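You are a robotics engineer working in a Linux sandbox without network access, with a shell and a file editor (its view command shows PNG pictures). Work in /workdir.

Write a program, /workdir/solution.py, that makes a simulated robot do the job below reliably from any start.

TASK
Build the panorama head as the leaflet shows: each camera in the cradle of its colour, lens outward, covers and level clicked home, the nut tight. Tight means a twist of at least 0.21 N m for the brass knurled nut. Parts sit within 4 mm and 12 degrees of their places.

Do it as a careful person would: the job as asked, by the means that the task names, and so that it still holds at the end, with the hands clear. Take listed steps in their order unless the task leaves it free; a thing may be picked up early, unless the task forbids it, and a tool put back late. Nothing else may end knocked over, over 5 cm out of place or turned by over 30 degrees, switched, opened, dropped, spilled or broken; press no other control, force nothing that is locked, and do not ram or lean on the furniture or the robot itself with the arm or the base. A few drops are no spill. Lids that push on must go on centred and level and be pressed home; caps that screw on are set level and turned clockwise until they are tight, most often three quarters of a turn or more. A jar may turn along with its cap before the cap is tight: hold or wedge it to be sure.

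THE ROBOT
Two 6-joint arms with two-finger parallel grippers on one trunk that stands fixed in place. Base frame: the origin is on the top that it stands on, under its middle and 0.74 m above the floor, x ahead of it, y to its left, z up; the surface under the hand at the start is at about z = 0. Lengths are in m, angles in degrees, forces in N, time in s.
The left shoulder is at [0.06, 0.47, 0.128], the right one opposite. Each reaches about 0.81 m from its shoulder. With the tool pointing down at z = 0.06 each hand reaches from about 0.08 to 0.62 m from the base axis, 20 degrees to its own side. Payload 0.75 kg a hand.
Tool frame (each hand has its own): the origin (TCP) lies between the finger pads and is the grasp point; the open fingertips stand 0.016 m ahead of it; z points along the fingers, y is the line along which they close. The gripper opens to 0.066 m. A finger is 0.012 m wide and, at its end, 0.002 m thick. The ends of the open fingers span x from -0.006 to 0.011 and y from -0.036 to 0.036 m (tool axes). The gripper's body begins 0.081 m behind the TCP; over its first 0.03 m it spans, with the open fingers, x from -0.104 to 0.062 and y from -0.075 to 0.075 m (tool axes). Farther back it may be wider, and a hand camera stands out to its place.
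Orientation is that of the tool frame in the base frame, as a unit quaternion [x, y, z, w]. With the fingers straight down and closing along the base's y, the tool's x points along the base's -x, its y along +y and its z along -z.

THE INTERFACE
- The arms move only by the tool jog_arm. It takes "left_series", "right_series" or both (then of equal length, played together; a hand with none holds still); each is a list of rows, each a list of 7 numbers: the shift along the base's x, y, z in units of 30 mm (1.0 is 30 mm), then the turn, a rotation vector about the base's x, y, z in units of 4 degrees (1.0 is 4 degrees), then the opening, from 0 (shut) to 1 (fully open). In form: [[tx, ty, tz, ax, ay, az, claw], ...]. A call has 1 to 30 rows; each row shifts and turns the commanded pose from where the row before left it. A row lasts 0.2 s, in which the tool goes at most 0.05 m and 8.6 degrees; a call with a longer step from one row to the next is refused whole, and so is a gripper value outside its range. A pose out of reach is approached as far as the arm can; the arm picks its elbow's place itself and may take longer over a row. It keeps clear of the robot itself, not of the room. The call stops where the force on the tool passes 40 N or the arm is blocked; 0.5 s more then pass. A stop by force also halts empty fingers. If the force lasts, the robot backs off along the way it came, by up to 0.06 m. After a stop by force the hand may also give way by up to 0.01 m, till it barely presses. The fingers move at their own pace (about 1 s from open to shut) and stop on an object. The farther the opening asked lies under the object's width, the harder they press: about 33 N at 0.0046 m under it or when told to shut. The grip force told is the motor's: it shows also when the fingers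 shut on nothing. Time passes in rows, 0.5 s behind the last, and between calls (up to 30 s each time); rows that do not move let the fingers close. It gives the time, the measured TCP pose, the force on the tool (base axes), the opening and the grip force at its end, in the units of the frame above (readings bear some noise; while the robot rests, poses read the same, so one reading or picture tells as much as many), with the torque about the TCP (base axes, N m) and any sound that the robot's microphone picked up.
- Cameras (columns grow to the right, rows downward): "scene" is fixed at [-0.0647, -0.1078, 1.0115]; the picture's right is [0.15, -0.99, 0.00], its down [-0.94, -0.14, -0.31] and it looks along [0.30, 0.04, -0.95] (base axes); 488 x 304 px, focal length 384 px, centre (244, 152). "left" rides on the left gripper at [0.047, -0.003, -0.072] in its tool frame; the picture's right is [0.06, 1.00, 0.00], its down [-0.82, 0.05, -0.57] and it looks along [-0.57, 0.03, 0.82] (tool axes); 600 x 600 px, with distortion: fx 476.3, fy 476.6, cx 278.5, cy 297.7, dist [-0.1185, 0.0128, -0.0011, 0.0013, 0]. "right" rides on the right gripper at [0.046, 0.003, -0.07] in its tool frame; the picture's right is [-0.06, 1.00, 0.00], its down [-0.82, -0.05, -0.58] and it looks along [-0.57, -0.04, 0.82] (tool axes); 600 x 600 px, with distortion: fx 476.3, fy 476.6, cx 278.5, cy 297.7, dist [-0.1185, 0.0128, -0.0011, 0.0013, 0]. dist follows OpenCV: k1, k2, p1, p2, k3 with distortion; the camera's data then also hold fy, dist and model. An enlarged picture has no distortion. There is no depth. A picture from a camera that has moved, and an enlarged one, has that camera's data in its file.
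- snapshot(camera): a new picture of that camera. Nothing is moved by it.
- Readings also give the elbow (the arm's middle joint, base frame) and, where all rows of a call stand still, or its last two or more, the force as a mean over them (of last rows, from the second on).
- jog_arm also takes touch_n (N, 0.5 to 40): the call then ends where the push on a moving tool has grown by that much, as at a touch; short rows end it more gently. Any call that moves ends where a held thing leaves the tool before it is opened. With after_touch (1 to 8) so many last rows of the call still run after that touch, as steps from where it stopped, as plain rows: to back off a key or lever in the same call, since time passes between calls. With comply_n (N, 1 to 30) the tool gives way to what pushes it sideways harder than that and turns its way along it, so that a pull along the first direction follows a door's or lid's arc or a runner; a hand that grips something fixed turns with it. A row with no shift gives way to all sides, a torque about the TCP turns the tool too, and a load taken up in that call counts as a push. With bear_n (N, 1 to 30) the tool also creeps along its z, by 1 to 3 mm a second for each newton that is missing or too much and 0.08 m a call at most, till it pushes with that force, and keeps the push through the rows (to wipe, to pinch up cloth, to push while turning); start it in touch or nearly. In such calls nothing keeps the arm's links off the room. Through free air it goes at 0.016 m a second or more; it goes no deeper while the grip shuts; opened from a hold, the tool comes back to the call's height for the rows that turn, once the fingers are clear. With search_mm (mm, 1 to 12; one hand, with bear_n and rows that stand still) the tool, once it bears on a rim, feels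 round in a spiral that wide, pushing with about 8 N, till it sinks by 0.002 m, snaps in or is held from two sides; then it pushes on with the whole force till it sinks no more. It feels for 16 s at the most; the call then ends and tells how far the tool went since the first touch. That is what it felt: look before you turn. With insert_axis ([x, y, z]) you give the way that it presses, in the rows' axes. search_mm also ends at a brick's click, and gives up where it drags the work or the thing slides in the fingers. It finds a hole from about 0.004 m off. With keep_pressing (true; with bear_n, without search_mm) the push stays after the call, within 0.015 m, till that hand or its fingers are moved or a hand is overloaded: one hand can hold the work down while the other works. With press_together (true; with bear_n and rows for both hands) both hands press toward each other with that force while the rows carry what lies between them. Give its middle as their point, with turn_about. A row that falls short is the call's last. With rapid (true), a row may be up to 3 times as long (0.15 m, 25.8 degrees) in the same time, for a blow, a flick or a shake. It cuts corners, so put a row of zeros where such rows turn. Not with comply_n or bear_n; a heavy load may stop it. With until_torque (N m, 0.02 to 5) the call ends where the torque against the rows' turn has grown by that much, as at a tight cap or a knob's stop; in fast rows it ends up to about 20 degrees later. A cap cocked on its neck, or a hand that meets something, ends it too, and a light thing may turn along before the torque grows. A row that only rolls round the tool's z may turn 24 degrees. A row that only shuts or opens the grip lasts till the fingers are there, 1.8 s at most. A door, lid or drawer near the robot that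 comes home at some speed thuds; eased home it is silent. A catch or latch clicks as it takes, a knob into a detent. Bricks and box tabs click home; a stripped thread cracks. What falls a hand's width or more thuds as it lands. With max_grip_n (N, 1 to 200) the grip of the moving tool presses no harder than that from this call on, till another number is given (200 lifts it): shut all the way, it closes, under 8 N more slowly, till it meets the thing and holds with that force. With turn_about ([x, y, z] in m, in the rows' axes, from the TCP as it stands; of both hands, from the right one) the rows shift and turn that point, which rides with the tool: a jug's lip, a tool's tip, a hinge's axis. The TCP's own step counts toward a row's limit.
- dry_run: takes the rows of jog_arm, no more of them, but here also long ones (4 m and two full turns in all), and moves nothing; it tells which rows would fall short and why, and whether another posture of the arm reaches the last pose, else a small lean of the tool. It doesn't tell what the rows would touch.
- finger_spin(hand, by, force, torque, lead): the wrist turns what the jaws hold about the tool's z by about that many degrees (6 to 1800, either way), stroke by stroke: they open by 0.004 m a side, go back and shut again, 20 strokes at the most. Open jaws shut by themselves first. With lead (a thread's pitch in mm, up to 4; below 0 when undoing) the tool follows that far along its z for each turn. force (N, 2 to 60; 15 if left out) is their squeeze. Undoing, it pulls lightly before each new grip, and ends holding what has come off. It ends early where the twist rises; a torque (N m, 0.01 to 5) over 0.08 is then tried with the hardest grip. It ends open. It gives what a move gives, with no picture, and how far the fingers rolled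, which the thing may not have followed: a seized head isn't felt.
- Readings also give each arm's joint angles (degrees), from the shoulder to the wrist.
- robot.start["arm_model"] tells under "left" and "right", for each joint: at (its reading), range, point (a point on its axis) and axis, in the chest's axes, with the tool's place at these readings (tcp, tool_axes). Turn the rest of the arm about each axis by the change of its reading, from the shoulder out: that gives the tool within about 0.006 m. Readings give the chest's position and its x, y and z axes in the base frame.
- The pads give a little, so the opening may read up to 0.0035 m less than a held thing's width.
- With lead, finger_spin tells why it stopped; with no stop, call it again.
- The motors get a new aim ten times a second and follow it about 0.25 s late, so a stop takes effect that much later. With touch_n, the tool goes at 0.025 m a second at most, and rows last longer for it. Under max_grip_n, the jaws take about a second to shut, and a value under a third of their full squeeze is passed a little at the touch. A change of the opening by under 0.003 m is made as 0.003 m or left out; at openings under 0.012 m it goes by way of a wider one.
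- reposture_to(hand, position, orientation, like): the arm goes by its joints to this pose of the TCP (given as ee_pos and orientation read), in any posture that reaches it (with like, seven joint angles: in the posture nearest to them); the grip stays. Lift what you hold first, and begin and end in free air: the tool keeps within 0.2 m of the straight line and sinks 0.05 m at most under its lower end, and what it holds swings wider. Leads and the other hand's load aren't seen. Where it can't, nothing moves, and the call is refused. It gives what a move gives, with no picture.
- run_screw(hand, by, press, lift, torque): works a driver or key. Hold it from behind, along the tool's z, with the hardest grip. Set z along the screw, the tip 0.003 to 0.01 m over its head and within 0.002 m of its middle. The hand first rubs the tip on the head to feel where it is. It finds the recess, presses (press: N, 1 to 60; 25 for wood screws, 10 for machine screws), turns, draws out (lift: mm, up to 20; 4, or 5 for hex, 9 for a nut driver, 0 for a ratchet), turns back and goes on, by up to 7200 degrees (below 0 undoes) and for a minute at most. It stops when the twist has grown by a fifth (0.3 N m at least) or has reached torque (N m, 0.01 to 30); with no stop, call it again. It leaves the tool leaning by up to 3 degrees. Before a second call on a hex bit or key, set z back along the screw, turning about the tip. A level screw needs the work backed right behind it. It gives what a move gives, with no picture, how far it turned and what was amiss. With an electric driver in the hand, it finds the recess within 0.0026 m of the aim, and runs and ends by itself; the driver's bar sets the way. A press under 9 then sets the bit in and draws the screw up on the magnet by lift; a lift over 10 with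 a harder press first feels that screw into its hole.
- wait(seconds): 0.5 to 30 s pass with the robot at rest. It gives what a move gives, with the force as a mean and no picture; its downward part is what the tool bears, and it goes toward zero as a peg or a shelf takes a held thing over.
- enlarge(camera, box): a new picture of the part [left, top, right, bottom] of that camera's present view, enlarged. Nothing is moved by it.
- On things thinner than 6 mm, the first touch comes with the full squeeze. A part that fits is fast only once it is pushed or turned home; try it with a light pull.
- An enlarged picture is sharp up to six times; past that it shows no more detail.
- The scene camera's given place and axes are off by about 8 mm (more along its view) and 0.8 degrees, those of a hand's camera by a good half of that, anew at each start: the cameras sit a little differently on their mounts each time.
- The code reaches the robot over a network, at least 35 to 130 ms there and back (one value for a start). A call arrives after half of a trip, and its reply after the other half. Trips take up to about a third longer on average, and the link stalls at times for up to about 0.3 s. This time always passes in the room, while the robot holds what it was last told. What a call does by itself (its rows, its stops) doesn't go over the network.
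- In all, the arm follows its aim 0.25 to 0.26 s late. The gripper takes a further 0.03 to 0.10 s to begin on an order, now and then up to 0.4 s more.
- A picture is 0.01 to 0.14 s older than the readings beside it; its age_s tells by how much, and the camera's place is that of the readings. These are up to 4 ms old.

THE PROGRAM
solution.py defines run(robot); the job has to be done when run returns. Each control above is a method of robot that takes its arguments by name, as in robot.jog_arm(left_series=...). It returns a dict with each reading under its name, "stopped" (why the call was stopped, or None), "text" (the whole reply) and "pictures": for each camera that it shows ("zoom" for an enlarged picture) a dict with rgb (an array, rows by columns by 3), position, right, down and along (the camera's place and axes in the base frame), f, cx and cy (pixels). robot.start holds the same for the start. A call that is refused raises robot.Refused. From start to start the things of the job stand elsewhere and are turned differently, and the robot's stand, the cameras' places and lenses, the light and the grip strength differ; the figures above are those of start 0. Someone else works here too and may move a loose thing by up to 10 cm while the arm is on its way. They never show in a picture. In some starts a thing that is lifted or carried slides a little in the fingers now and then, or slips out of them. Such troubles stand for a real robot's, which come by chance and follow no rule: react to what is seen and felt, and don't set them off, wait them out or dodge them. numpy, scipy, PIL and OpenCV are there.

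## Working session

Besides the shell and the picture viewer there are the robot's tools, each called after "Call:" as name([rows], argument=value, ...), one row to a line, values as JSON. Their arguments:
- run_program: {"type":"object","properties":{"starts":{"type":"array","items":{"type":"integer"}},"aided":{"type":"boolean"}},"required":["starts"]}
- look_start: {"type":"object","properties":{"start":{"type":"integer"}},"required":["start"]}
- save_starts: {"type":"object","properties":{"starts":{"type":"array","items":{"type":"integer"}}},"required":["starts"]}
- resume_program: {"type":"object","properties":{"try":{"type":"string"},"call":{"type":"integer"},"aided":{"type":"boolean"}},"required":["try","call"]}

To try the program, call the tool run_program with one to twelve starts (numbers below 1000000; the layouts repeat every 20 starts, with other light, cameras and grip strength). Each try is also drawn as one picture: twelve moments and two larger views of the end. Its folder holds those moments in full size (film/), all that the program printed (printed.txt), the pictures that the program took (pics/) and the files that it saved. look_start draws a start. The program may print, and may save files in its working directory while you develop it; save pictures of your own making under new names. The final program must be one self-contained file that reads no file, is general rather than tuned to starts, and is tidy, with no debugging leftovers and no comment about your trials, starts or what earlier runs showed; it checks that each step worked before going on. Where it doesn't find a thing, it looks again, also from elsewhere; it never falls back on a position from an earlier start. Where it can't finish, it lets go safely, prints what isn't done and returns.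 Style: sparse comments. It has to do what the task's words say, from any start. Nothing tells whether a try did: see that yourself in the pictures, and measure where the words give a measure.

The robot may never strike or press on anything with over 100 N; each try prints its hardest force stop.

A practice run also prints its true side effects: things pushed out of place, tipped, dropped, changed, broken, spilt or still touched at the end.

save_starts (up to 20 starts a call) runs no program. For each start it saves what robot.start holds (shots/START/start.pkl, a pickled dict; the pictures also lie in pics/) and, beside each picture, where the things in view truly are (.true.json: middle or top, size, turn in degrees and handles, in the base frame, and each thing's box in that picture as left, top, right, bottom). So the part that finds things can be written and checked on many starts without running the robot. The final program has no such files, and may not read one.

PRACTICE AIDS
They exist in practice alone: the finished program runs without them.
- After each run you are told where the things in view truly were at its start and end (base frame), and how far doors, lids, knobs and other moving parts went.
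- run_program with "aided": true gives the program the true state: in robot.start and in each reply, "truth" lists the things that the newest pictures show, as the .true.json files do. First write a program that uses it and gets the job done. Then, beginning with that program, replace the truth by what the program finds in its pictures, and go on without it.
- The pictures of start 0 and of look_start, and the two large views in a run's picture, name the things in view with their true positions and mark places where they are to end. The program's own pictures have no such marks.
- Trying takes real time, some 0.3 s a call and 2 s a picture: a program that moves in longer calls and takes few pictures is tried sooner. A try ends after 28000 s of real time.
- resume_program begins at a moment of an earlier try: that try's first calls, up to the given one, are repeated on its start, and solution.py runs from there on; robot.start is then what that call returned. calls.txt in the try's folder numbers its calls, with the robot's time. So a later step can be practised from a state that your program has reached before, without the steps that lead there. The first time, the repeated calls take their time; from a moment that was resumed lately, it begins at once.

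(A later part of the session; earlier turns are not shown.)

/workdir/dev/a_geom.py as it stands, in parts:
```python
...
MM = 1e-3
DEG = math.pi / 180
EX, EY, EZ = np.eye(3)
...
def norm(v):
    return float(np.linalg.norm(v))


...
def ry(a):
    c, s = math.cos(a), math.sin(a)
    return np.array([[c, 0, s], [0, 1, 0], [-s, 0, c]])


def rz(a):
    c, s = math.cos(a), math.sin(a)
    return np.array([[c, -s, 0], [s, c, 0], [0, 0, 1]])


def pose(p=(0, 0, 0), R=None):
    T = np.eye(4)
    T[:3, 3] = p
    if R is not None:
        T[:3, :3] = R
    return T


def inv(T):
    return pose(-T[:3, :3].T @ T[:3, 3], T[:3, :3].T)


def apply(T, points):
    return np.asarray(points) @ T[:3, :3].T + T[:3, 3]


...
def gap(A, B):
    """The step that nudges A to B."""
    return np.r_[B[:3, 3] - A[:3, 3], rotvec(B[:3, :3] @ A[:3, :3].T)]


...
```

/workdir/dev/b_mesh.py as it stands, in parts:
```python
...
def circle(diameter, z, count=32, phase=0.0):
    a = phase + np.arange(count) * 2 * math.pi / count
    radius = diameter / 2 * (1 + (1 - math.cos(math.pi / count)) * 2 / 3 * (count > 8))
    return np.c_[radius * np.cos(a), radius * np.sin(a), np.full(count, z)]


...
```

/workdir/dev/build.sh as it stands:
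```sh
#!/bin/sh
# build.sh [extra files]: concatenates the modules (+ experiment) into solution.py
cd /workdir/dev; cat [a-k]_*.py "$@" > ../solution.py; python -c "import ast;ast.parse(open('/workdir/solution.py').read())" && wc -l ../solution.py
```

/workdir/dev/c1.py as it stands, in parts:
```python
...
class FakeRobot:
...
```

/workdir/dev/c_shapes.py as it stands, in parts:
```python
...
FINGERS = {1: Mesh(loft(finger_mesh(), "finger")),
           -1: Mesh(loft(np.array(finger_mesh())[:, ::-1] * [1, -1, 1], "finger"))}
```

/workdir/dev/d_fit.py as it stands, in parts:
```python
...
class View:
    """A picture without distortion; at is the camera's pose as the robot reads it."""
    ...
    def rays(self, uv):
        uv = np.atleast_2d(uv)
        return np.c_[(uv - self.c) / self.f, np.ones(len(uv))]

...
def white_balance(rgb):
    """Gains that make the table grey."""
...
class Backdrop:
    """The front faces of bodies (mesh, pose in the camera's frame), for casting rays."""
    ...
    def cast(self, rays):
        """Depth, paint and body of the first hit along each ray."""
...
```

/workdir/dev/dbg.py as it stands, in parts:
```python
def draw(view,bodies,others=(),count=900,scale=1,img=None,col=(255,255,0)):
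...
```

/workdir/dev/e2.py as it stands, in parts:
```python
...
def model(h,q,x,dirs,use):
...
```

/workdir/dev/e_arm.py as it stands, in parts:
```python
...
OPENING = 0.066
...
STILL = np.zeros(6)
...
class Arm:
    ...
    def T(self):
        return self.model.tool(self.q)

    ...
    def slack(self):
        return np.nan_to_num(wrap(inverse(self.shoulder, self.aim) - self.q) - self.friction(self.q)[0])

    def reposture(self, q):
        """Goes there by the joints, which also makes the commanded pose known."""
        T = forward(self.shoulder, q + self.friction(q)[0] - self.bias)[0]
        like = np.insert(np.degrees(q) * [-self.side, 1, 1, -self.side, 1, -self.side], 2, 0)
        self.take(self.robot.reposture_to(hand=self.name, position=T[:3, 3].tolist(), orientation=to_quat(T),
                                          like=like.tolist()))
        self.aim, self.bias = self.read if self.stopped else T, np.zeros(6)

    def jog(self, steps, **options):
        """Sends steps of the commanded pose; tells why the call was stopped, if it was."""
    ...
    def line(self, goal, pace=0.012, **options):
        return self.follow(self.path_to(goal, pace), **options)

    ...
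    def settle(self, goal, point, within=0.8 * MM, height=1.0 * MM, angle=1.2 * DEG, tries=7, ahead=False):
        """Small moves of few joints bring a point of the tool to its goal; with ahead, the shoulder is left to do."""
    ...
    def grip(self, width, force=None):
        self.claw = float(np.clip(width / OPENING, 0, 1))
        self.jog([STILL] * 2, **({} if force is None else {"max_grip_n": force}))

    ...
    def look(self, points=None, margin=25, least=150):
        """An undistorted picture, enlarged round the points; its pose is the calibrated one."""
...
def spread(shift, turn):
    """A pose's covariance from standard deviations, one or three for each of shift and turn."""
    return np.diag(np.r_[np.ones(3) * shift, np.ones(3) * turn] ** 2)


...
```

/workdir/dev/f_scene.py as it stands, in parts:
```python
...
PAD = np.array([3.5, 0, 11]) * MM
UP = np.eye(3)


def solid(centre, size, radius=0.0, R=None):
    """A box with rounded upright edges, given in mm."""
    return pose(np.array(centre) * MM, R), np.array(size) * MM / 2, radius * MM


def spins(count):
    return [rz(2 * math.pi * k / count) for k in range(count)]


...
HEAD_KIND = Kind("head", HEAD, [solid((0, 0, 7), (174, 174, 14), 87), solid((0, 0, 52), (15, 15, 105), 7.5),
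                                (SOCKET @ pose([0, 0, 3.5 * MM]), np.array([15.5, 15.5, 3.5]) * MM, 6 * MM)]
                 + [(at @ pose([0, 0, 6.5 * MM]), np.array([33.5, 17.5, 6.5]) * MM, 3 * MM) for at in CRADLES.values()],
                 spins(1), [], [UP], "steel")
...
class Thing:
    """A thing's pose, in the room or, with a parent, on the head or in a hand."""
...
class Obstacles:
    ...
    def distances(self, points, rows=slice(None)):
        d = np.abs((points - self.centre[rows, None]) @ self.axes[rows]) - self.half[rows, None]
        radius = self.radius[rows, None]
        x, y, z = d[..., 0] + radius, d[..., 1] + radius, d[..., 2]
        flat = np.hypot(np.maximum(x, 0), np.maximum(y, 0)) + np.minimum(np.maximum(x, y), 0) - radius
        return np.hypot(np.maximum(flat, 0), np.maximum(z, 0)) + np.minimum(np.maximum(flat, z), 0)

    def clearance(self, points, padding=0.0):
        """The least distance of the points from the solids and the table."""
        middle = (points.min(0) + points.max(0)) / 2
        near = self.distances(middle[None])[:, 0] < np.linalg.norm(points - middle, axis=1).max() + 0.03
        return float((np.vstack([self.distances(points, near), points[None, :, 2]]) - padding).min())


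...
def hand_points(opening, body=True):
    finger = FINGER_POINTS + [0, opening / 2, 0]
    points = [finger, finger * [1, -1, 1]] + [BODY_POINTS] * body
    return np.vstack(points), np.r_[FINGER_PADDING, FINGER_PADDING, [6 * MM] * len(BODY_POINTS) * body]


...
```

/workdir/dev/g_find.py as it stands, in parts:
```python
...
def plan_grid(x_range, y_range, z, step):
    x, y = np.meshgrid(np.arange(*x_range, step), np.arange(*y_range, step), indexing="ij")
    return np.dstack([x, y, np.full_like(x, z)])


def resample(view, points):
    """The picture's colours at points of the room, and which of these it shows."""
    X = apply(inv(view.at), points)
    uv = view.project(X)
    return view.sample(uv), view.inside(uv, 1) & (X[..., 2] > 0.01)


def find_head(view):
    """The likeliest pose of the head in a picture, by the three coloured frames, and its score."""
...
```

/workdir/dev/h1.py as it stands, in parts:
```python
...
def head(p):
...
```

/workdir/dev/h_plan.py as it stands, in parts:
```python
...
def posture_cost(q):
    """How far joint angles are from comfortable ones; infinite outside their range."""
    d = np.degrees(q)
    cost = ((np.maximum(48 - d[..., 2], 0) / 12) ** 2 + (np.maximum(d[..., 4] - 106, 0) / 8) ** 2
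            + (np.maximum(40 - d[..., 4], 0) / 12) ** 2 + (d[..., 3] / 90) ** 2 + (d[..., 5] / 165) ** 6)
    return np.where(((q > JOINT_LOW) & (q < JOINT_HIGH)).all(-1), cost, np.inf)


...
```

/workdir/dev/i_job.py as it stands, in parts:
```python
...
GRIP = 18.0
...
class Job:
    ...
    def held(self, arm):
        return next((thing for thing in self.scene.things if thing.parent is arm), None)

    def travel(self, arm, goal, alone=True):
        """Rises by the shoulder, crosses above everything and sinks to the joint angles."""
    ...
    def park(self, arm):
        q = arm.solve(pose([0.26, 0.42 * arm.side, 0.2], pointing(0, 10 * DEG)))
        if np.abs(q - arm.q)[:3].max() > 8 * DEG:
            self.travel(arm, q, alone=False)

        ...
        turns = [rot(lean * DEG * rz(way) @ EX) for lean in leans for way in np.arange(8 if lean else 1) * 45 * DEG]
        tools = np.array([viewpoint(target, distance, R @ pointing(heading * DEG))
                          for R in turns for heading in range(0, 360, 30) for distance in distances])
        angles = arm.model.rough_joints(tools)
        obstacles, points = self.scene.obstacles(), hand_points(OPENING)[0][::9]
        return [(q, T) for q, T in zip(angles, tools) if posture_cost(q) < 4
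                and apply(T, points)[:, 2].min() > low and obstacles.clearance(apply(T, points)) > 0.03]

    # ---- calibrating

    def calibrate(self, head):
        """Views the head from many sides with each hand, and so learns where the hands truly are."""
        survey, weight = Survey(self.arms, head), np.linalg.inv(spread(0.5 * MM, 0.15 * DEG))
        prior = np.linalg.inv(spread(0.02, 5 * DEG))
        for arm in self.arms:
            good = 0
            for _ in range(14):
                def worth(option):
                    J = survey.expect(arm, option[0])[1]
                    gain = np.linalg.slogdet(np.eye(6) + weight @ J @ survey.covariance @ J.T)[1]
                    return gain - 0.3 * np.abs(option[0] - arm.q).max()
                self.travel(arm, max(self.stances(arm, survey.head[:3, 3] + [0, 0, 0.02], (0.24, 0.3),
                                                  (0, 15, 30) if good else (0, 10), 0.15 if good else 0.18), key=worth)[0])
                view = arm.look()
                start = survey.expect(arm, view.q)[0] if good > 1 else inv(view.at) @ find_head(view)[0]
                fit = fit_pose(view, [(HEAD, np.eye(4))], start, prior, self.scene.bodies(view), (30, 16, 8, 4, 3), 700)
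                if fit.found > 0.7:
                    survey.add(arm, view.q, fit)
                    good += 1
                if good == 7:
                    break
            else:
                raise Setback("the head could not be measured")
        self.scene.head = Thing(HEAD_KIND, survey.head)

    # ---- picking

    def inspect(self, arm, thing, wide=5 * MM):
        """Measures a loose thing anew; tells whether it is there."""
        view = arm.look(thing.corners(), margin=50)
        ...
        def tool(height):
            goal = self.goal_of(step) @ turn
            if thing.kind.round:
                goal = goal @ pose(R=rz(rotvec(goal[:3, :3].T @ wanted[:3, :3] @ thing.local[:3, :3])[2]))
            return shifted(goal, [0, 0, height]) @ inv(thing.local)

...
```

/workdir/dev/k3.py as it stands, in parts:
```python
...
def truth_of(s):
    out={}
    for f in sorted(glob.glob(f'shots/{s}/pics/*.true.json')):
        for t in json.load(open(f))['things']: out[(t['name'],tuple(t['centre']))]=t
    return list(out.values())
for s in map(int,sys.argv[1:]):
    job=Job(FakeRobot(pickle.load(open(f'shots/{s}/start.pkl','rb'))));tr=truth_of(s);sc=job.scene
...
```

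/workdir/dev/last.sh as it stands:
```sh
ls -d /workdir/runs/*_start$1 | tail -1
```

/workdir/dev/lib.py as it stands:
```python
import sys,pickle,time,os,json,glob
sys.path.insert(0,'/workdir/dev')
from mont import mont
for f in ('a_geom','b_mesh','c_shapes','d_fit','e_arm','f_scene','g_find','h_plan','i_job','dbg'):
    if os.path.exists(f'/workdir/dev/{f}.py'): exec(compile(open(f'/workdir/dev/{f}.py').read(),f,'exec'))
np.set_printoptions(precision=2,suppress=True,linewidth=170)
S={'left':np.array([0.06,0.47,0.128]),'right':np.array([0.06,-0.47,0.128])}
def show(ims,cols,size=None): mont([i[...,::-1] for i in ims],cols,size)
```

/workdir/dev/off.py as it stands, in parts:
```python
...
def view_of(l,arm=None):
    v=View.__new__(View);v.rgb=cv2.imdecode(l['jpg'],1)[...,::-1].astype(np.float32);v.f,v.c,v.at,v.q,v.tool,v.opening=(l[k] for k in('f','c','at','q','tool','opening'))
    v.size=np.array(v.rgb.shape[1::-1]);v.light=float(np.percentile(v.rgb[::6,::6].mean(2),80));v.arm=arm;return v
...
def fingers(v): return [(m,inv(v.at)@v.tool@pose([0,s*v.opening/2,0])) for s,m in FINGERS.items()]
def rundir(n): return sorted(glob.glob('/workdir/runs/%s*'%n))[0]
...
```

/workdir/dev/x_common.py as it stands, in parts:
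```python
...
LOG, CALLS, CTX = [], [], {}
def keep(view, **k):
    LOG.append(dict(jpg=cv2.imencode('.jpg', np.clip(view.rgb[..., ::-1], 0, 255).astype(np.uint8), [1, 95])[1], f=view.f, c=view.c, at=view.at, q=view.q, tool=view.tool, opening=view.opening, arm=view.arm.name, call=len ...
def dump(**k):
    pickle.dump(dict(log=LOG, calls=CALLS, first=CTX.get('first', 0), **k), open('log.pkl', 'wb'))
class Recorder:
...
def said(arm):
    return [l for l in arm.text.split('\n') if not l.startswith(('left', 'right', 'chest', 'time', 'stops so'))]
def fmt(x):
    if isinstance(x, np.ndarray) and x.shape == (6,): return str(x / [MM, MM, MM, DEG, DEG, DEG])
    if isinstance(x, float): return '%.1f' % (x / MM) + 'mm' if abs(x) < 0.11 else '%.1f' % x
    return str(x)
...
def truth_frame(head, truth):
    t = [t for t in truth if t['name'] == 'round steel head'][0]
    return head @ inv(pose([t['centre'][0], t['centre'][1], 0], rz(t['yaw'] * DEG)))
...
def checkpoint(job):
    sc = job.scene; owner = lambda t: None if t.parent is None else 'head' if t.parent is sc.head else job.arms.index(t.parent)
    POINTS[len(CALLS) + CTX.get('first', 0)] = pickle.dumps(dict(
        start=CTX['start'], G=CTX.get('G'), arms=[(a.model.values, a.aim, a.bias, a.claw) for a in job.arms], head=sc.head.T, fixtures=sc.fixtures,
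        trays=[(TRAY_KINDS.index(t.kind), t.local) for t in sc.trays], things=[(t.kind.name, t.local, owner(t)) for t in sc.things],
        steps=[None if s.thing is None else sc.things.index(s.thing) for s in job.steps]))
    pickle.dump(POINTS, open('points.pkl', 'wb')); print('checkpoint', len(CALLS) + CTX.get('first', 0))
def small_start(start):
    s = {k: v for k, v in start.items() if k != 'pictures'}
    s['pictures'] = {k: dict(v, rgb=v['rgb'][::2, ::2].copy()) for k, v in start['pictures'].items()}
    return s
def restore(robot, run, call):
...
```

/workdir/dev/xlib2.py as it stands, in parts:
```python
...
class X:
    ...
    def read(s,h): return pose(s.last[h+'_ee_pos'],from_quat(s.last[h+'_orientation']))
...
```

```bash
cd /workdir; cat > dev/t9.py <<'E'


def nut_truth(robot):
    t = [t for t in robot.truth if 'nut' in t['name']]
    return (t[0]['yaw'], t[0]['tilt'], t[0]['foot_top_z'], [t['yaw'] for t in robot.truth if 'head' in t['name']]) if t else None


def roll(arm, by, **options):
    n = int(abs(by) / 20) + 1
    return arm.jog([np.r_[0, 0, 0, arm.aim[:3, 2] * by * DEG / n]] * n + [STILL] * 3, **options)


def run(robot):
    robot = Recorder(robot); job = restore(robot, '019_start2', 224)
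    try:
        arm = job.arms[1]; nut = job.held(arm); point = nut.local[:3, 3]
        def tell(what): print(what, 'q5 %.1f z %.1f' % (arm.q[5] / DEG, nut.T[2, 3] / MM), 'lead %.2f' % (arm.slack[5] / DEG), 'M %.2f' % (arm.moment @ arm.T[:3, 2]), '%.1f' % (arm.opening / MM), nut_truth(robot), said(arm))
        keep(arm.look())
        goal = pose(job.scene.head.T[:3, 3] + [0, 0, 110 * MM], arm.T[:3, :3]); arm.line(goal); print(arm.settle(goal, PAD * EZ))
        arm.grip(0, GRIP); tell('shut')
        for k in range(40):
            roll(arm, 8); tell('r')
            if abs(arm.moment[2]) > 0.12: break
        checkpoint(job)
        for k in range(12):
            roll(arm, 4); tell('t')
        arm.grip(0, 200); tell('hard')
        for k in range(14):
            roll(arm, 5); tell('t')
        arm.grip(42 * MM); tell('open')
    finally:
        dump(values=[a.model.values for a in job.arms], G=CTX.get('G'))
E
sh dev/build.sh x_common.py t9.py
```

```text
1573 ../solution.py
```

Call:
resume_program(try="019_start2", call=224, aided=true)

```text
start 2: the program ran to its end; ended at 460 s after 57 calls; force stops 0; side effects: none; picture: runs/020_start2/film.png
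truly, at the start (base frame, m): round steel head middle [0.368, 0.0, 0.052], turned -90.0 degrees; red mini camera middle [0.282, 0.198, 0.026], turned 77.0 degrees; yellow power cell middle [0.345, 0.163, 0.021], turned 42.0 degrees; green mini camera middle [0.401, 0.244, 0.026], turned -23.0 degrees; yellow power cell middle [0.278, 0.324, 0.021], turned 4.0 degrees; blue mini camera middle [0.467, 0.263, 0.026], turned -92.0 degrees; yellow power cell middle [0.414, 0.304, 0.021], turned -80.0 degrees; silver spacer tube middle [0.338, -0.169, 0.033], turned -90.0 degrees; orange three-armed clamp middle [0.445, -0.193, 0.013], turned 7.0 degrees; black cell cover middle [0.291, -0.164, 0.011], turned 51.0 degrees; black cell cover middle [0.148, -0.245, 0.007], turned -146.0 degrees; black cell cover middle [0.075, -0.316, 0.007], turned -56.0 degrees; brass knurled nut middle [0.391, -0.324, 0.012], turned -169.0 degrees; white bubble level middle [0.369, -0.279, 0.015], turned -67.0 degrees; green camera tray middle [0.385, 0.224, 0.007], turned -93.0 degrees; green clamp parts tray middle [0.368, -0.235, 0.005], turned -90.0 degrees
truly, at the end (base frame, m): round steel head middle [0.368, 0.0, 0.052], turned -90.0 degrees; red mini camera middle [0.282, 0.198, 0.026], turned 77.0 degrees; yellow power cell middle [0.345, 0.163, 0.021], turned 42.0 degrees; green mini camera middle [0.401, 0.244, 0.026], turned -23.0 degrees; yellow power cell middle [0.278, 0.324, 0.021], turned 4.0 degrees; blue mini camera middle [0.467, 0.263, 0.026], turned -92.0 degrees; yellow power cell middle [0.414, 0.304, 0.021], turned -80.0 degrees; silver spacer tube middle [0.367, 0.001, 0.043], turned -85.0 degrees; orange three-armed clamp middle [0.374, -0.011, 0.081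], turned 29.0 degrees; black cell cover middle [0.292, -0.164, 0.011], turned 51.0 degrees; black cell cover middle [0.148, -0.245, 0.007], turned -146.0 degrees; black cell cover middle [0.075, -0.316, 0.007], turned -56.0 degrees; brass knurled nut middle [0.368, 0.0, 0.098], turned -53.0 degrees; white bubble level middle [0.37, -0.279, 0.015], turned -68.0 degrees; towel middle [0.351, 0.515, 0.029], its own corners [[0.446, 0.472, 0.005], [0.413, 0.565, 0.001], [0.267, 0.523, 0.001], [0.308, 0.459, 0.001]], 29% lying open; green camera tray middle [0.385, 0.224, 0.007], turned -93.0 degrees
0.03 M -0.05 28.5 (-19.0, 0, [0.09, 0.106], [-90.0]) []
r q5 -18.9 z 91.3 lead 0.35 M -0.07 28.5 (-25.0, 0, [0.09, 0.106], [-90.0]) []
r q5 -10.8 z 90.2 lead 0.20 M -0.06 28.8 (-31.0, 0, [0.09, 0.106], [-90.0]) []
r q5 -3.4 z 90.1 lead 0.79 M -0.21 28.8 (-38.0, 0, [0.09, 0.106], [-90.0]) []
checkpoint 253
t q5 0.6 z 90.1 lead 0.79 M -0.25 28.8 (-42.0, 0, [0.09, 0.106], [-90.0]) []
t q5 4.3 z 90.1 lead 1.09 M -0.29 29.0 (-45.0, 0, [0.09, 0.106], [-90.0]) []
t q5 8.3 z 89.9 lead 1.16 M -0.37 29.0 (-46.0, 0, [0.09, 0.106], [-90.0]) []
t q5 12.3 z 89.9 lead 1.13 M -0.28 29.2 (-47.0, 0, [0.09, 0.106], [-90.0]) []
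t q5 16.0 z 89.9 lead 1.46 M -0.42 29.2 (-49.0, 0, [0.09, 0.106], [-90.0]) []
t q5 20.6 z 89.7 lead 0.85 M -0.27 29.0 (-49.0, 0, [0.09, 0.106], [-90.0]) []
t q5 26.0 z 89.7 lead -0.59 M 0.09 28.8 (-49.0, 0, [0.09, 0.106], [-90.0]) []
t q5 29.6 z 89.7 lead -0.18 M -0.04 28.5 (-49.0, 0, [0.09, 0.106], [-90.0]) []
t q5 33.3 z 89.7 lead 0.11 M -0.11 28.5 (-49.0, 0, [0.09, 0.106], [-90.0]) []
t q5 36.5 z 89.8 lead 0.94 M -0.29 28.5 (-49.0, 0, [0.09, 0.106], [-90.0]) []
t q5 40.7 z 89.9 lead 0.68 M -0.19 29.0 (-49.0, 0, [0.09, 0.106], [-90.0]) []
t q5 45.0 z 89.8 lead 0.41 M -0.19 29.2 (-49.0, 0, [0.09, 0.106], [-90.0]) []
hard q5 45.0 z 89.8 lead 0.41 M -0.12 29.0 (-49.0, 0, [0.09, 0.106], [-90.0]) []
t q5 49.5 z 89.9 lead 0.94 M -0.27 29.0 (-49.0, 0, [0.09, 0.106], [-90.0]) []
t q5 54.8 z 90.0 lead 0.62 M -0.20 29.0 (-49.0, 0, [0.09, 0.106], [-90.0]) []
t q5 60.1 z 90.0 lead 0.35 M -0.14 28.5 (-49.0, 0, [0.09, 0.106], [-90.0]) []
t q5 64.1 z 90.0 lead 1.27 M -0.36 28.3 (-50.0, 0, [0.09, 0.106], [-90.0]) []
t q5 68.6 z 90.2 lead 1.80 M -0.48 28.5 (-50.0, 0, [0.09, 0.106], [-90.0]) []
t q5 73.9 z 90.1 lead 1.52 M -0.41 29.0 (-52.0, 0, [0.09, 0.106], [-90.0]) []
t q5 79.2 z 89.9 lead 1.21 M -0.43 29.2 (-52.0, 0, [0.09, 0.106], [-90.0]) []
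t q5 84.5 z 89.7 lead 0.89 M -0.31 29.2 (-52.0, 0, [0.09, 0.106], [-90.0]) []
t q5 89.8 z 89.5 lead 0.57 M -0.22 29.0 (-52.0, 0, [0.09, 0.106], [-90.0]) []
t q5 94.6 z 89.5 lead 0.81 M -0.26 28.8 (-52.0, 0, [0.09, 0.106], [-90.0]) []
t q5 98.6 z 89.5 lead 1.78 M -0.49 28.8 (-52.0, 0, [0.09, 0.106], [-90.0]) []
t q5 103.6 z 89.5 lead 1.85 M -0.48 29.0 (-53.0, 0, [0.09, 0.106], [-90.0]) []
t q5 109.0 z 89.4 lead 1.42 M -0.40 29.2 (-53.0, 0, [0.09, 0.106], [-90.0]) []
t q5 114.7 z 89.5 lead 0.74 M -0.29 29.2 (-53.0, 0, [0.09, 0.106], [-90.0]) []
open q5 115.6 z 92.2 lead -0.21 M -0.02 42.3 (-53.0, 0, [0.09, 0.106], [-90.0]) []
```

```bash
cd /workdir; d=$(sh dev/last.sh 2); echo $d; cut -c1-200 $d/printed.txt | head -30
```

```text
/workdir/runs/020_start2
1.9992963561692445
shut q5 -154.1 z 93.1 lead -0.53 M 0.02 29.2 (96.0, 0, [0.09, 0.106], [-90.0]) []
r q5 -146.5 z 93.1 lead -0.07 M -0.05 29.0 (91.0, 0, [0.09, 0.106], [-90.0]) []
r q5 -138.4 z 93.0 lead -0.19 M -0.06 28.8 (84.0, 0, [0.09, 0.106], [-90.0]) []
r q5 -130.7 z 93.0 lead 0.15 M -0.04 28.5 (78.0, 0, [0.09, 0.106], [-90.0]) []
r q5 -122.6 z 93.0 lead -0.02 M -0.09 28.5 (70.0, 0, [0.09, 0.106], [-90.0]) []
r q5 -114.5 z 92.8 lead -0.11 M -0.05 28.5 (64.0, 0, [0.09, 0.106], [-90.0]) []
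r q5 -106.6 z 92.8 lead 0.05 M -0.11 28.5 (56.0, 0, [0.09, 0.106], [-90.0]) []
r q5 -98.8 z 92.7 lead 0.25 M -0.04 28.5 (48.0, 0, [0.09, 0.106], [-90.0]) []
r q5 -90.8 z 92.7 lead 0.17 M -0.02 28.5 (40.0, 0, [0.09, 0.106], [-90.0]) []
r q5 -82.8 z 92.3 lead 0.23 M -0.10 28.5 (33.0, 0, [0.09, 0.106], [-90.0]) []
r q5 -74.8 z 92.2 lead 0.18 M -0.08 28.5 (25.0, 0, [0.09, 0.106], [-90.0]) []
r q5 -67.0 z 92.1 lead 0.40 M -0.09 28.5 (17.0, 0, [0.09, 0.106], [-90.0]) []
r q5 -58.7 z 91.6 lead 0.11 M -0.07 28.5 (10.0, 0, [0.09, 0.106], [-90.0]) []
r q5 -50.7 z 91.6 lead 0.11 M -0.09 28.5 (3.0, 0, [0.09, 0.106], [-90.0]) []
r q5 -42.8 z 91.5 lead 0.27 M -0.06 28.5 (-4.0, 0, [0.09, 0.106], [-90.0]) []
r q5 -34.8 z 91.4 lead 0.23 M -0.04 28.5 (-12.0, 0, [0.09, 0.106], [-90.0]) []
r q5 -26.6 z 91.3 lead 0.03 M -0.05 28.5 (-19.0, 0, [0.09, 0.106], [-90.0]) []
r q5 -18.9 z 91.3 lead 0.35 M -0.07 28.5 (-25.0, 0, [0.09, 0.106], [-90.0]) []
r q5 -10.8 z 90.2 lead 0.20 M -0.06 28.8 (-31.0, 0, [0.09, 0.106], [-90.0]) []
r q5 -3.4 z 90.1 lead 0.79 M -0.21 28.8 (-38.0, 0, [0.09, 0.106], [-90.0]) []
checkpoint 253
t q5 0.6 z 90.1 lead 0.79 M -0.25 28.8 (-42.0, 0, [0.09, 0.106], [-90.0]) []
t q5 4.3 z 90.1 lead 1.09 M -0.29 29.0 (-45.0, 0, [0.09, 0.106], [-90.0]) []
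t q5 8.3 z 89.9 lead 1.16 M -0.37 29.0 (-46.0, 0, [0.09, 0.106], [-90.0]) []
t q5 12.3 z 89.9 lead 1.13 M -0.28 29.2 (-47.0, 0, [0.09, 0.106], [-90.0]) []
t q5 16.0 z 89.9 lead 1.46 M -0.42 29.2 (-49.0, 0, [0.09, 0.106], [-90.0]) []
t q5 20.6 z 89.7 lead 0.85 M -0.27 29.0 (-49.0, 0, [0.09, 0.106], [-90.0]) []
t q5 26.0 z 89.7 lead -0.59 M 0.09 28.8 (-49.0, 0, [0.09, 0.106], [-90.0]) []
t q5 29.6 z 89.7 lead -0.18 M -0.04 28.5 (-49.0, 0, [0.09, 0.106], [-90.0]) []
```

```bash
cd /workdir
grep -o "round steel head[^;]*" all_truth.txt | head -3; python - <<'E'
import json,glob,numpy as np
for s in range(20):
    T={}
    for f in glob.glob(f'/workdir/shots/{s}/pics/*.true.json'):
        for t in json.load(open(f))['things']: T[t['name'],tuple(t.get('centre',()))]=t
    h=[t for t in T.values() if 'head' in t['name']]
    P=np.array([t['centre'] for t in T.values() if t['name'].split()[-1] in('camera','cell','cover','nut','level','tube','clamp')])
    c=h[0]['centre'] if h else [0,0]
    print(s,c[:2],'%.0f %.0f'%tuple(1000*np.hypot(c[0]-.06,c[1]-y) for y in(.47,-.47)),len(P),P.min(0)[:2],P.max(0)[:2])
E
df -h /workdir | tail -1; du -sh runs
```

```text
round steel head           [0.318, -0.05, 0.052] [0.176, 0.176, 0.104] -90.0 0 [0.0, 0.104] 
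round steel head           [0.318, 0.0, 0.052] [0.176, 0.176, 0.104] -90.0 0 [0.0, 0.104] 
round steel head           [0.368, 0.0, 0.052] [0.176, 0.176, 0.104] -90.0 0 [0.0, 0.104] 
0 [0.318, -0.05] 580 493 13 [ 0.133 -0.407] [0.437 0.255]
1 [0.318, 0.0] 536 536 13 [ 0.011 -0.306] [0.463 0.282]
2 [0.368, 0.0] 562 562 13 [ 0.075 -0.324] [0.467 0.324]
3 [0.318, 0.05] 493 580 13 [ 0.036 -0.301] [0.435 0.314]
4 [0.278, 0.064] 461 577 12 [ 0.063 -0.303] [0.435 0.356]
5 [0.328, -0.071] 604 481 13 [ 0.153 -0.355] [0.514 0.318]
6 [0.362, -0.007] 565 553 13 [ 0.166 -0.327] [0.47  0.278]
7 [0.367, 0.026] 540 583 12 [ 0.156 -0.362] [0.475 0.351]
8 [0.411, -0.006] 591 582 13 [ 0.143 -0.319] [0.471 0.292]
9 [0.368, 0.0] 562 562 13 [ 0.192 -0.316] [0.512 0.316]
10 [0.29, -0.001] 524 522 13 [ 0.159 -0.301] [0.417 0.325]
11 [0.409, 0.033] 559 612 13 [ 0.116 -0.311] [0.486 0.356]
12 [0.327, -0.046] 581 501 12 [ 0.21  -0.377] [0.455 0.236]
13 [0.367, -0.028] 585 538 13 [ 0.021 -0.351] [0.464 0.279]
14 [0.368, -0.05] 604 521 13 [ 0.137 -0.428] [0.462 0.292]
15 [0.318, 0.05] 493 580 13 [ 0.13  -0.254] [0.437 0.327]
16 [0.281, -0.039] 555 484 13 [ 0.133 -0.37 ] [0.392 0.252]
17 [0.344, -0.009] 557 541 13 [ 0.149 -0.352] [0.484 0.352]
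18 [0.368, 0.0] 562 562 13 [ 0.21  -0.321] [0.537 0.293]
19 [0.368, 0.05] 521 604 13 [ 0.212 -0.302] [0.517 0.368]
/dev/vda        252G  2.2G   79G   3% /
636M	runs
```

```bash
cd /workdir; python - <<'E'
p='/workdir/dev/i_job.py'; s=open(p).read()
s=s.replace('''    # ---- calibrating
''','''    def lookouts(self, arm):
        """Postures high over the table, and how well each shows each point of it."""
        obstacles, points = self.scene.obstacles(), hand_points(OPENING)[0][::9]
        options = []
        for waist, shoulder, elbow, lean in itertools.product(range(-15, 106, 15), (-40, -20, 0, 15, 30), (40, 60, 80, 100),
                                                              (0, 20, 40)):
            for roll in range(-150, 151, 50):
                q = np.radians([-arm.side * waist, shoulder, elbow, 0, 180 - lean - shoulder - elbow, roll])
                if posture_cost(q) > 2:
                    continue
                T = arm.model.tool(q)
                hand = apply(T, points)
                if hand[:, 2].min() > 0.17 and obstacles.clearance(hand) > 0.03:
                    options.append((q, coverage(T @ arm.model.mount, arm.model.mount)))
        return [np.array(column) for column in zip(*options)]

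    def survey(self, arm, need, count):
        """Yields pictures of the places that most need looking at."""
        angles, cover = self.lookouts(arm)
        side = np.clip(0.5 + arm.side * TABLE[:, 1] / 0.2, 0, 1)
        for _ in range(count):
            best = (cover @ (need * side) / (1 + 0.1 * np.abs(angles - arm.q).max(1))).argmax()
            arm.claw = 1.0
            self.travel(arm, angles[best])
            need *= 1 - 0.7 * cover[best]
            cover[np.abs(angles - angles[best])[:, :5].max(1) < 12 * DEG] *= 0.5
            yield arm.look()

    # ---- calibrating
''')
s=s.replace('''        prior = np.linalg.inv(spread(0.02, 5 * DEG))
''','''        prior, views = np.linalg.inv(spread(0.02, 5 * DEG)), []
''')
s=s.replace('''                view = arm.look()
                start =''','''                view = arm.look()
                views.append(view)
                start =''')
s=s.replace('''        self.scene.head = Thing(HEAD_KIND, survey.head)
''','''        self.scene.head = Thing(HEAD_KIND, survey.head)
        for view in views:
            view.tool = view.arm.model.tool(view.q)
            view.at = view.tool @ view.arm.model.mount
        return views
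''')
open(p,'w').write(s)
p='/workdir/dev/g_find.py'; s=open(p).read()
s=s.replace('''def resample(''','''TABLE = plan_grid((-0.03, 0.58), (-0.48, 0.49), 0.01, 0.03).reshape(-1, 3)


def coverage(camera, mount):
    """How well a hand's camera shows each point of the table, past the open fingers."""
    X = apply(inv(camera), TABLE)
    distance = np.linalg.norm(X, axis=1)
    x, y = (X[:, :2] / np.maximum(X[:, 2:], 1e-3)).T
    framed = (np.abs(x) < 0.58) & (np.abs(y) < 0.6) & ((y < -0.25) | (np.abs(x) < 0.22 - 0.12 * y))
    return framed * np.clip((0.6 - distance) / 0.15, 0, 1) * np.clip((camera[2, 3] / distance - 0.5) / 0.2, 0, 1)


def resample(''')
open(p,'w').write(s)
E
sed -i 's/coverage(T @ arm.model.mount, arm.model.mount)/coverage(T @ arm.model.mount)/' dev/i_job.py; sed -i 's/def coverage(camera, mount)/def coverage(camera)/' dev/g_find.py
cat > dev/_a.py <<'E'
from off import *
from c1 import FakeRobot
L=pickle.load(open(rundir('017')+'/log.pkl','rb'))['log'];v=view_of(L[6]);print(v.f,v.c,v.size)
im=draw(v,fingers(v));uv=np.array(list(itertools.product(range(0,600,10),repeat=2)));x,y=v.rays(uv)[:,:2].T
fr=(np.abs(x) < 0.58) & (np.abs(y) < 0.6) & ((y < -0.25) | (np.abs(x) < 0.22 - 0.12 * y))
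for u in uv[fr]: cv2.circle(im,tuple(map(int,u)),1,(255,0,255),-1)
job=Job(FakeRobot(pickle.load(open(f'shots/2/start.pkl','rb'))));job.scene.fixtures.append(solid((478+40, 0, -29), (900, 900, 100), 0, ry(-54 * DEG)))
def tr(arm,q): arm.q=q;print(np.degrees(q).round(),(arm.T[:3,3]*1000).round())
job.travel=tr;ims=[im]
need=np.ones(len(TABLE));need[job.scene.obstacles().distances(TABLE)[:3].min(0)<0]=0
for a in job.arms:
    a.look=lambda:None;t=time.time()
    for v in job.survey(a,need,6):pass
    print(time.time()-t)
ims.append(cv2.cvtColor(cv2.resize((need.reshape(21,-1)[::-1,::-1]*255).astype(np.uint8),(600,382),interpolation=0),8))
show(ims,2)
E
python dev/_a.py
```

```text
423.8 [276.6 295.5] [600 600]
[ -60.  -20.  100.    0.   80. -150.] [219. 196. 295.]
[ -45.  -20.  100.    0.   60. -150.] [327. 203. 329.]
[-105.  -40.  100.    0.  100. -150.] [ 13. 295. 358.]
[ -30.  -20.  100.    0.   60. -150.] [387. 282. 329.]
[ -90.  -20.  100.    0.   80. -150.] [ 60. 153. 295.]
[ -60.   15.   60.    0.   85. -150.] [307.  43. 292.]
0.44609832763671875
[ 45. -20. 100.   0.  80. 100.] [ 284. -246.  295.]
[ 75. -20. 100.   0.  80. 150.] [ 142. -163.  295.]
[ 90. -40. 100.   0. 100. 150.] [  60. -289.  358.]
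[ 30. -20. 100.   0.  60. 150.] [ 387. -281.  329.]
[105. -20. 100.   0. 100. 100.] [  -4. -229.  282.]
[ 45.   0.  80.   0.  80. 150.] [ 359. -170.  292.]
0.43718910217285156
```

View /workdir/pics/a.png

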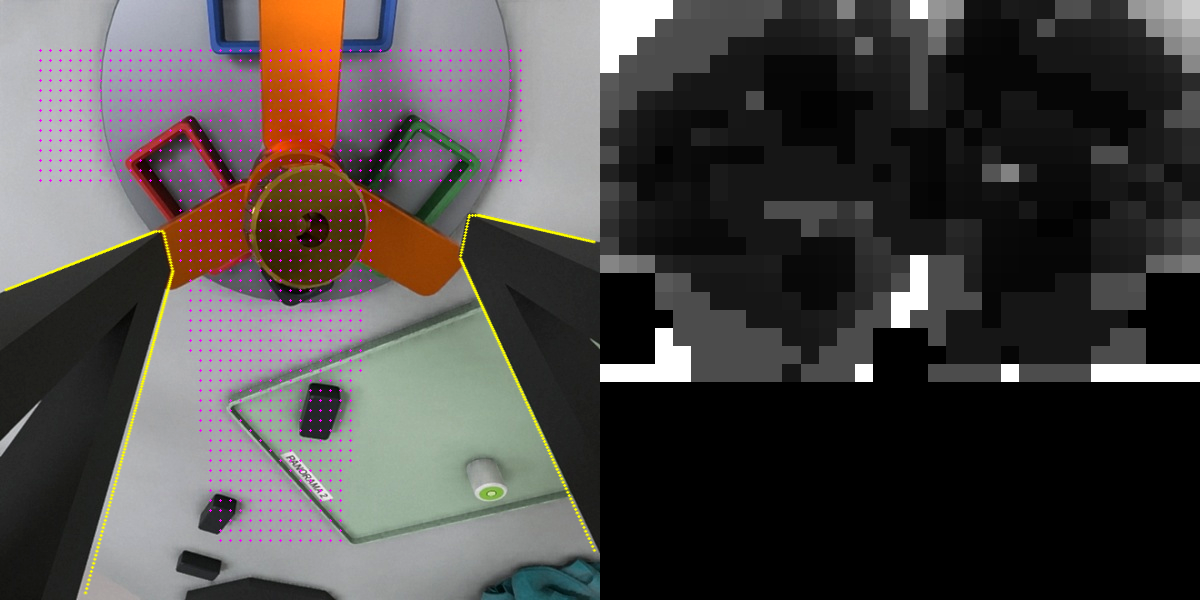

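```bash
cd /workdir; python - <<'E'
p='/workdir/dev/g_find.py'; s=open(p).read()
old=s[s.index('def coverage('):s.index('def resample(')]
new='''def coverage(camera, fingers):
    """How well a hand's camera shows each point of the table, past the fingers."""
    X = apply(inv(camera), TABLE)
    distance = np.linalg.norm(X, axis=1)
    rays = X / np.maximum(X[:, 2:], 1e-3)
    framed = np.abs(rays[:, :2]).max(1) < 0.6
    framed[framed] = fingers.cast(rays[framed])[2] < 0
    return framed * np.clip((0.6 - distance) / 0.15, 0, 1) * np.clip((camera[2, 3] / distance - 0.5) / 0.2, 0, 1)


'''
s=s.replace(old,new)
open(p,'w').write(s)
p='/workdir/dev/i_job.py'; s=open(p).read()
s=s.replace("coverage(T @ arm.model.mount)","coverage(T @ arm.model.mount, fingers)")
s=s.replace('''        options = []
        for waist''','''        fingers = Backdrop([(mesh, inv(arm.model.mount) @ pose([6 * MM, side * 27 * MM, 0])) for side, mesh in FINGERS.items()])
        options = []
        for waist''')
open(p,'w').write(s)
E
cat > dev/_a.py <<'E'
from off import *
from k3 import truth_of
for s in range(20):
    st=pickle.load(open(f'shots/{s}/start.pkl','rb'));H=inv(truth_frame(np.eye(4),truth_of(s)));print(s,end=' ')
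    for n,p in st['pictures'].items():
        T,sc=find_head(View(p,white_balance(p['rgb'])));g=gap(H,T);print('%s %.2f %3.0fmm %4.0f'%(n,sc,norm(g[:2])/MM,g[5]/DEG),end=' | ')
    print()
E
sed -i 's/^for s in map(int,sys.argv\[1:\]):/for s in map(int,sys.argv[1:] if __name__=="__main__" else []):/' dev/k3.py; time python dev/_a.py
```

```text
0 scene 0.74   5mm   -0 | right 0.33  15mm    6 | left 0.73   7mm    6 | 
1 scene 0.77   9mm   -0 | right 0.31  16mm    6 | left 0.22   3mm    6 | 
2 scene 0.59  11mm   -0 | right 0.86  19mm   -0 | left 0.20 306mm  -60 | 
3 scene 0.38   8mm   -0 | right 0.21  25mm   12 | left 0.44  14mm   -6 | 
4 scene 0.17  20mm   -1 | right 0.45  15mm    5 | left 0.07 235mm  143 | 
5 scene 0.19  26mm   -2 | right 0.20  21mm  -14 | left 0.27 378mm  178 | 
6 scene 0.67  20mm    1 | right 0.57  17mm    1 | left 0.47   7mm    1 | 
7 scene 0.59  11mm   -2 | right 0.45   9mm   -2 | left 0.52  32mm   -2 | 
8 scene 0.28   7mm   -2 | right 0.68  10mm    4 | left 0.17 306mm   64 | 
9 scene 0.46  30mm   -0 | right 0.59  13mm   -6 | left 0.37   5mm    6 | 
10 scene 0.67  12mm    1 | right 0.20 103mm  175 | left 0.27  33mm    1 | 
11 scene 0.25  18mm   -1 | right 0.22  14mm   -7 | left 0.35   3mm   -1 | 
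12 scene 0.84   6mm   -3 | right 0.72  25mm   -3 | left 0.21  17mm   -9 | 
13 scene 0.80  17mm   -2 | right 0.26   8mm   -2 | left 0.28  18mm   -2 | 
14 scene 0.88  18mm   -0 | right 0.46  25mm   -0 | left 0.61  18mm   -6 | 
15 scene 0.96  19mm   -0 | right 0.79  13mm   -0 | left 0.59  25mm   -0 | 
16 scene 0.32  10mm    2 | right 0.51  20mm    2 | left 0.17 279mm   38 | 
17 scene 0.46  35mm    7 | right 0.43   4mm   -5 | left 0.27  22mm   -5 | 
18 scene 0.60  19mm   -0 | right 0.63   7mm   -0 | left 0.33   8mm   -0 | 
19 scene 0.45  10mm   -0 | right 0.71  13mm   -0 | left 0.86  34mm   -0 | 
real	0m25.156s
user	0m25.164s
sys	0m0.076s
```

```bash
cd /workdir; python - <<'E'
p='/workdir/dev/i_job.py'; s=open(p).read()
s=s.replace('''    def calibrate(self, head):
''','''    def sight_head(self):
        """The head's rough pose, from the fixed camera or, failing that, from the hands'."""
        for arm in self.arms:
            self.park(arm)
        pictures = [*self.robot.start["pictures"].values(), self.robot.snapshot(camera="scene")["pictures"]["scene"]]
        head, score = max((find_head(View(p, white_balance(p["rgb"]))) for p in pictures), key=lambda found: found[1])
        need = np.exp(-(TABLE[:, 1] / 0.2) ** 2)
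        views = (view for arm in self.arms for view in self.survey(arm, need, 4))
        while score < 0.5 and (view := next(views, None)):
            head, score = max((head, score), find_head(view), key=lambda found: found[1])
        return head

    def calibrate(self, head):
''')
open(p,'w').write(s)
p='/workdir/dev/f_scene.py'; s=open(p).read()
s=s.replace('''def spins(count):''','''def easel(foot, yaw=0.0, width=0.9, height=0.5):
    """The leaflet's board as a solid, from the middle of its lower edge."""
    at = pose([*foot, 0], rz(yaw) @ ry(-SLOPE)) @ pose([height / 2, 0, -0.05])
    return at, np.array([height / 2, width / 2, 0.05]), 0.0


def spins(count):''').replace('''UP = np.eye(3)
''','''UP = np.eye(3)
SLOPE = 54 * DEG
''')
open(p,'w').write(s)
E
cat > dev/t10.py <<'E'


def run(robot):
    robot = Recorder(robot); job = CTX['job'] = Job(robot); truth = robot.start['truth']; CTX['start'] = small_start(robot.start)
    try:
        for arm in job.arms: arm.reposture(arm.q)
        head = job.sight_head()
        job.scene.fixtures.append(easel([head[0, 3] + 0.11, 0]))
        views = job.calibrate(head)
        CTX['G'] = truth_frame(job.scene.head.T, truth); checkpoint(job)
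        print('views', len(views), fmt(gap(head, job.scene.head.T)))
        need = (job.scene.obstacles().distances(TABLE)[:3].min(0) > 0) * 1.0
        for arm in job.arms[::-1]: views += list(job.survey(arm, need, 6))
        for v in views: keep(v)
    finally:
        dump(values=[a.model.values for a in job.arms], G=CTX.get('G'), truth=[t for c in CALLS for t in c[2].get('truth') or []][::-1] + truth)
E
sh dev/build.sh x_common.py t10.py
```

```text
1623 ../solution.py
```

Call:
run_program(starts=[0,18], aided=true)

```text
start 0: the program ran to its end; ended at 153 s after 62 calls; force stops 0; side effects: none; picture: runs/021_start0/film.png
truly, at the start (base frame, m): round steel head middle [0.318, -0.05, 0.052], turned -90.0 degrees; red mini camera middle [0.23, 0.255, 0.026], turned -147.0 degrees; yellow power cell middle [0.363, 0.132, 0.021], turned 60.0 degrees; green mini camera middle [0.252, 0.177, 0.026], turned 15.0 degrees; yellow power cell middle [0.422, 0.051, 0.006], turned 16.0 degrees; blue mini camera middle [0.409, 0.252, 0.026], turned -6.0 degrees; yellow power cell middle [0.437, 0.122, 0.021], turned -90.0 degrees; silver spacer tube middle [0.365, -0.192, 0.033], turned -92.0 degrees; orange three-armed clamp middle [0.375, -0.278, 0.013], turned -88.0 degrees; black cell cover middle [0.203, -0.207, 0.011], turned 4.0 degrees; black cell cover middle [0.133, -0.241, 0.007], turned -102.0 degrees; black cell cover middle [0.19, -0.273, 0.011], turned 100.0 degrees; brass knurled nut middle [0.326, -0.407, 0.008], turned -33.0 degrees; white bubble level middle [0.257, -0.274, 0.015], turned -142.0 degrees; green clamp parts tray middle [0.309, -0.279, 0.005], turned -88.0 degrees; green camera tray middle [0.318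, 0.185, 0.007], turned -90.0 degrees
truly, at the end (base frame, m): round steel head middle [0.318, -0.05, 0.052], turned -90.0 degrees; red mini camera middle [0.23, 0.255, 0.026], turned -147.0 degrees; yellow power cell middle [0.363, 0.132, 0.021], turned 60.0 degrees; green mini camera middle [0.252, 0.177, 0.026], turned 15.0 degrees; yellow power cell middle [0.422, 0.051, 0.006], turned 16.0 degrees; blue mini camera middle [0.409, 0.252, 0.026], turned -6.0 degrees; yellow power cell middle [0.437, 0.122, 0.021], turned -90.0 degrees; silver spacer tube middle [0.365, -0.192, 0.033], turned -92.0 degrees; orange three-armed clamp middle [0.375, -0.278, 0.013], turned -88.0 degrees; black cell cover middle [0.203, -0.207, 0.011], turned 4.0 degrees; black cell cover middle [0.133, -0.241, 0.007], turned -102.0 degrees; black cell cover middle [0.19, -0.273, 0.011], turned 100.0 degrees; brass knurled nut middle [0.326, -0.407, 0.008], turned -33.0 degrees; white bubble level middle [0.257, -0.274, 0.015], turned -142.0 degrees; green clamp parts tray middle [0.309, -0.279, 0.005], turned -88.0 degrees; teal t-shirt middle [0.308, -0.606, 0.032], its own corners (two of the hem, then the upper outer ends) [[0.293, -0.52, 0.002], [0.311, -0.598, 0.001], [0.209, -0.654, 0.001], [0.382, -0.549, 0.001]], the middle of its top edge [0.28, -0.696, 0.002], 21% lying open
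checkpoint 36
views 14 [2.4 7.7 0.  0.  0.  0.6]

start 18: the program crashed; ended at 45 s after 34 calls; force stops 0; side effects: none; picture: runs/021_start18/film.png
truly, at the start (base frame, m): round steel head middle [0.368, 0.0, 0.052], turned -90.0 degrees; red mini camera middle [0.27, 0.293, 0.026], turned -118.0 degrees; yellow power cell middle [0.305, 0.217, 0.021], turned -10.0 degrees; green mini camera middle [0.45, 0.287, 0.026], turned -82.0 degrees; yellow power cell middle [0.421, 0.202, 0.021], turned 20.0 degrees; blue mini camera middle [0.537, 0.132, 0.022], turned 88.0 degrees; yellow power cell middle [0.251, 0.174, 0.021], turned -137.0 degrees; silver spacer tube middle [0.338, -0.169, 0.033], turned -90.0 degrees; orange three-armed clamp middle [0.434, -0.235, 0.013], turned -90.0 degrees; black cell cover middle [0.324, -0.244, 0.011], turned 35.0 degrees; black cell cover middle [0.263, -0.308, 0.011], turned -173.0 degrees; black cell cover middle [0.21, -0.246, 0.007], turned -116.0 degrees; brass knurled nut middle [0.448, -0.118, 0.01], turned 71.0 degrees; white bubble level middle [0.408, -0.321, 0.015], turned 147.0 degrees; green camera tray middle [0.368, 0.235, 0.007], turned -90.0 degrees; green clamp parts tray middle [0.368, -0.235, 0.005], turned -90.0 degrees
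truly, at the end (base frame, m): round steel head middle [0.272, -0.027, 0.052], turned -86.0 degrees; red mini camera middle [0.27, 0.293, 0.026], turned -118.0 degrees; yellow power cell middle [0.305, 0.217, 0.021], turned -10.0 degrees; green mini camera middle [0.45, 0.287, 0.026], turned -82.0 degrees; yellow power cell middle [0.421, 0.202, 0.021], turned 20.0 degrees; blue mini camera middle [0.537, 0.132, 0.022], turned 88.0 degrees; yellow power cell middle [0.251, 0.174, 0.021], turned -137.0 degrees; silver spacer tube middle [0.338, -0.169, 0.033], turned -90.0 degrees; orange three-armed clamp middle [0.434, -0.235, 0.013], turned -90.0 degrees; black cell cover middle [0.324, -0.244, 0.011], turned 35.0 degrees; black cell cover middle [0.263, -0.308, 0.011], turned -173.0 degrees; brass knurled nut middle [0.448, -0.118, 0.01], turned 71.0 degrees; white bubble level middle [0.408, -0.321, 0.015], turned 147.0 degrees; teal t-shirt middle [0.357, -0.556, 0.032], its own corners (two of the hem, then the upper outer ends) [[0.343, -0.471, 0.002], [0.361, -0.548, 0.001], [0.259, -0.604, 0.001], [0.431, -0.499, 0.001]], the middle of its top edge [0.329, -0.646, 0.002], 21% lying open; green camera tray middle [0.368, 0.235, 0.007], turned -90.0 degrees; panorama head leaflet middle [0.646, -0.053, 0.133], turned -90.0 degrees
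Traceback (most recent call last):
  File "solution.py", line 1616, in run
    views = job.calibrate(head)
  File "solution.py", line 1377, in calibrate
    raise Setback("the head could not be measured")
<run_path>.Setback: the head could not be measured
```

```bash
cd /workdir; cat > dev/_a.py <<'E'
from off import *
L=pickle.load(open(sys.argv[1]+'/log.pkl','rb'))['log']
show([draw(view_of(l),[]) for l in L[-12:]],4,400)
E
python dev/_a.py $(sh dev/last.sh 18)
```

```text
Traceback (most recent call last):
  File "/workdir/dev/_a.py", line 3, in <module>
    show([draw(view_of(l),[]) for l in L[-12:]],4,400)
    ~~~~^^^^^^^^^^^^^^^^^^^^^^^^^^^^^^^^^^^^^^^^^^^^^^
  File "/workdir/dev/lib.py", line 8, in show
    def show(ims,cols,size=None): mont([i[...,::-1] for i in ims],cols,size)
                                  ~~~~^^^^^^^^^^^^^^^^^^^^^^^^^^^^^^^^^^^^^^
  File "/workdir/dev/mont.py", line 5, in mont
    H=max(i.shape[0] for i in ims);W=max(i.shape[1] for i in ims)
ValueError: max() iterable argument is empty
```

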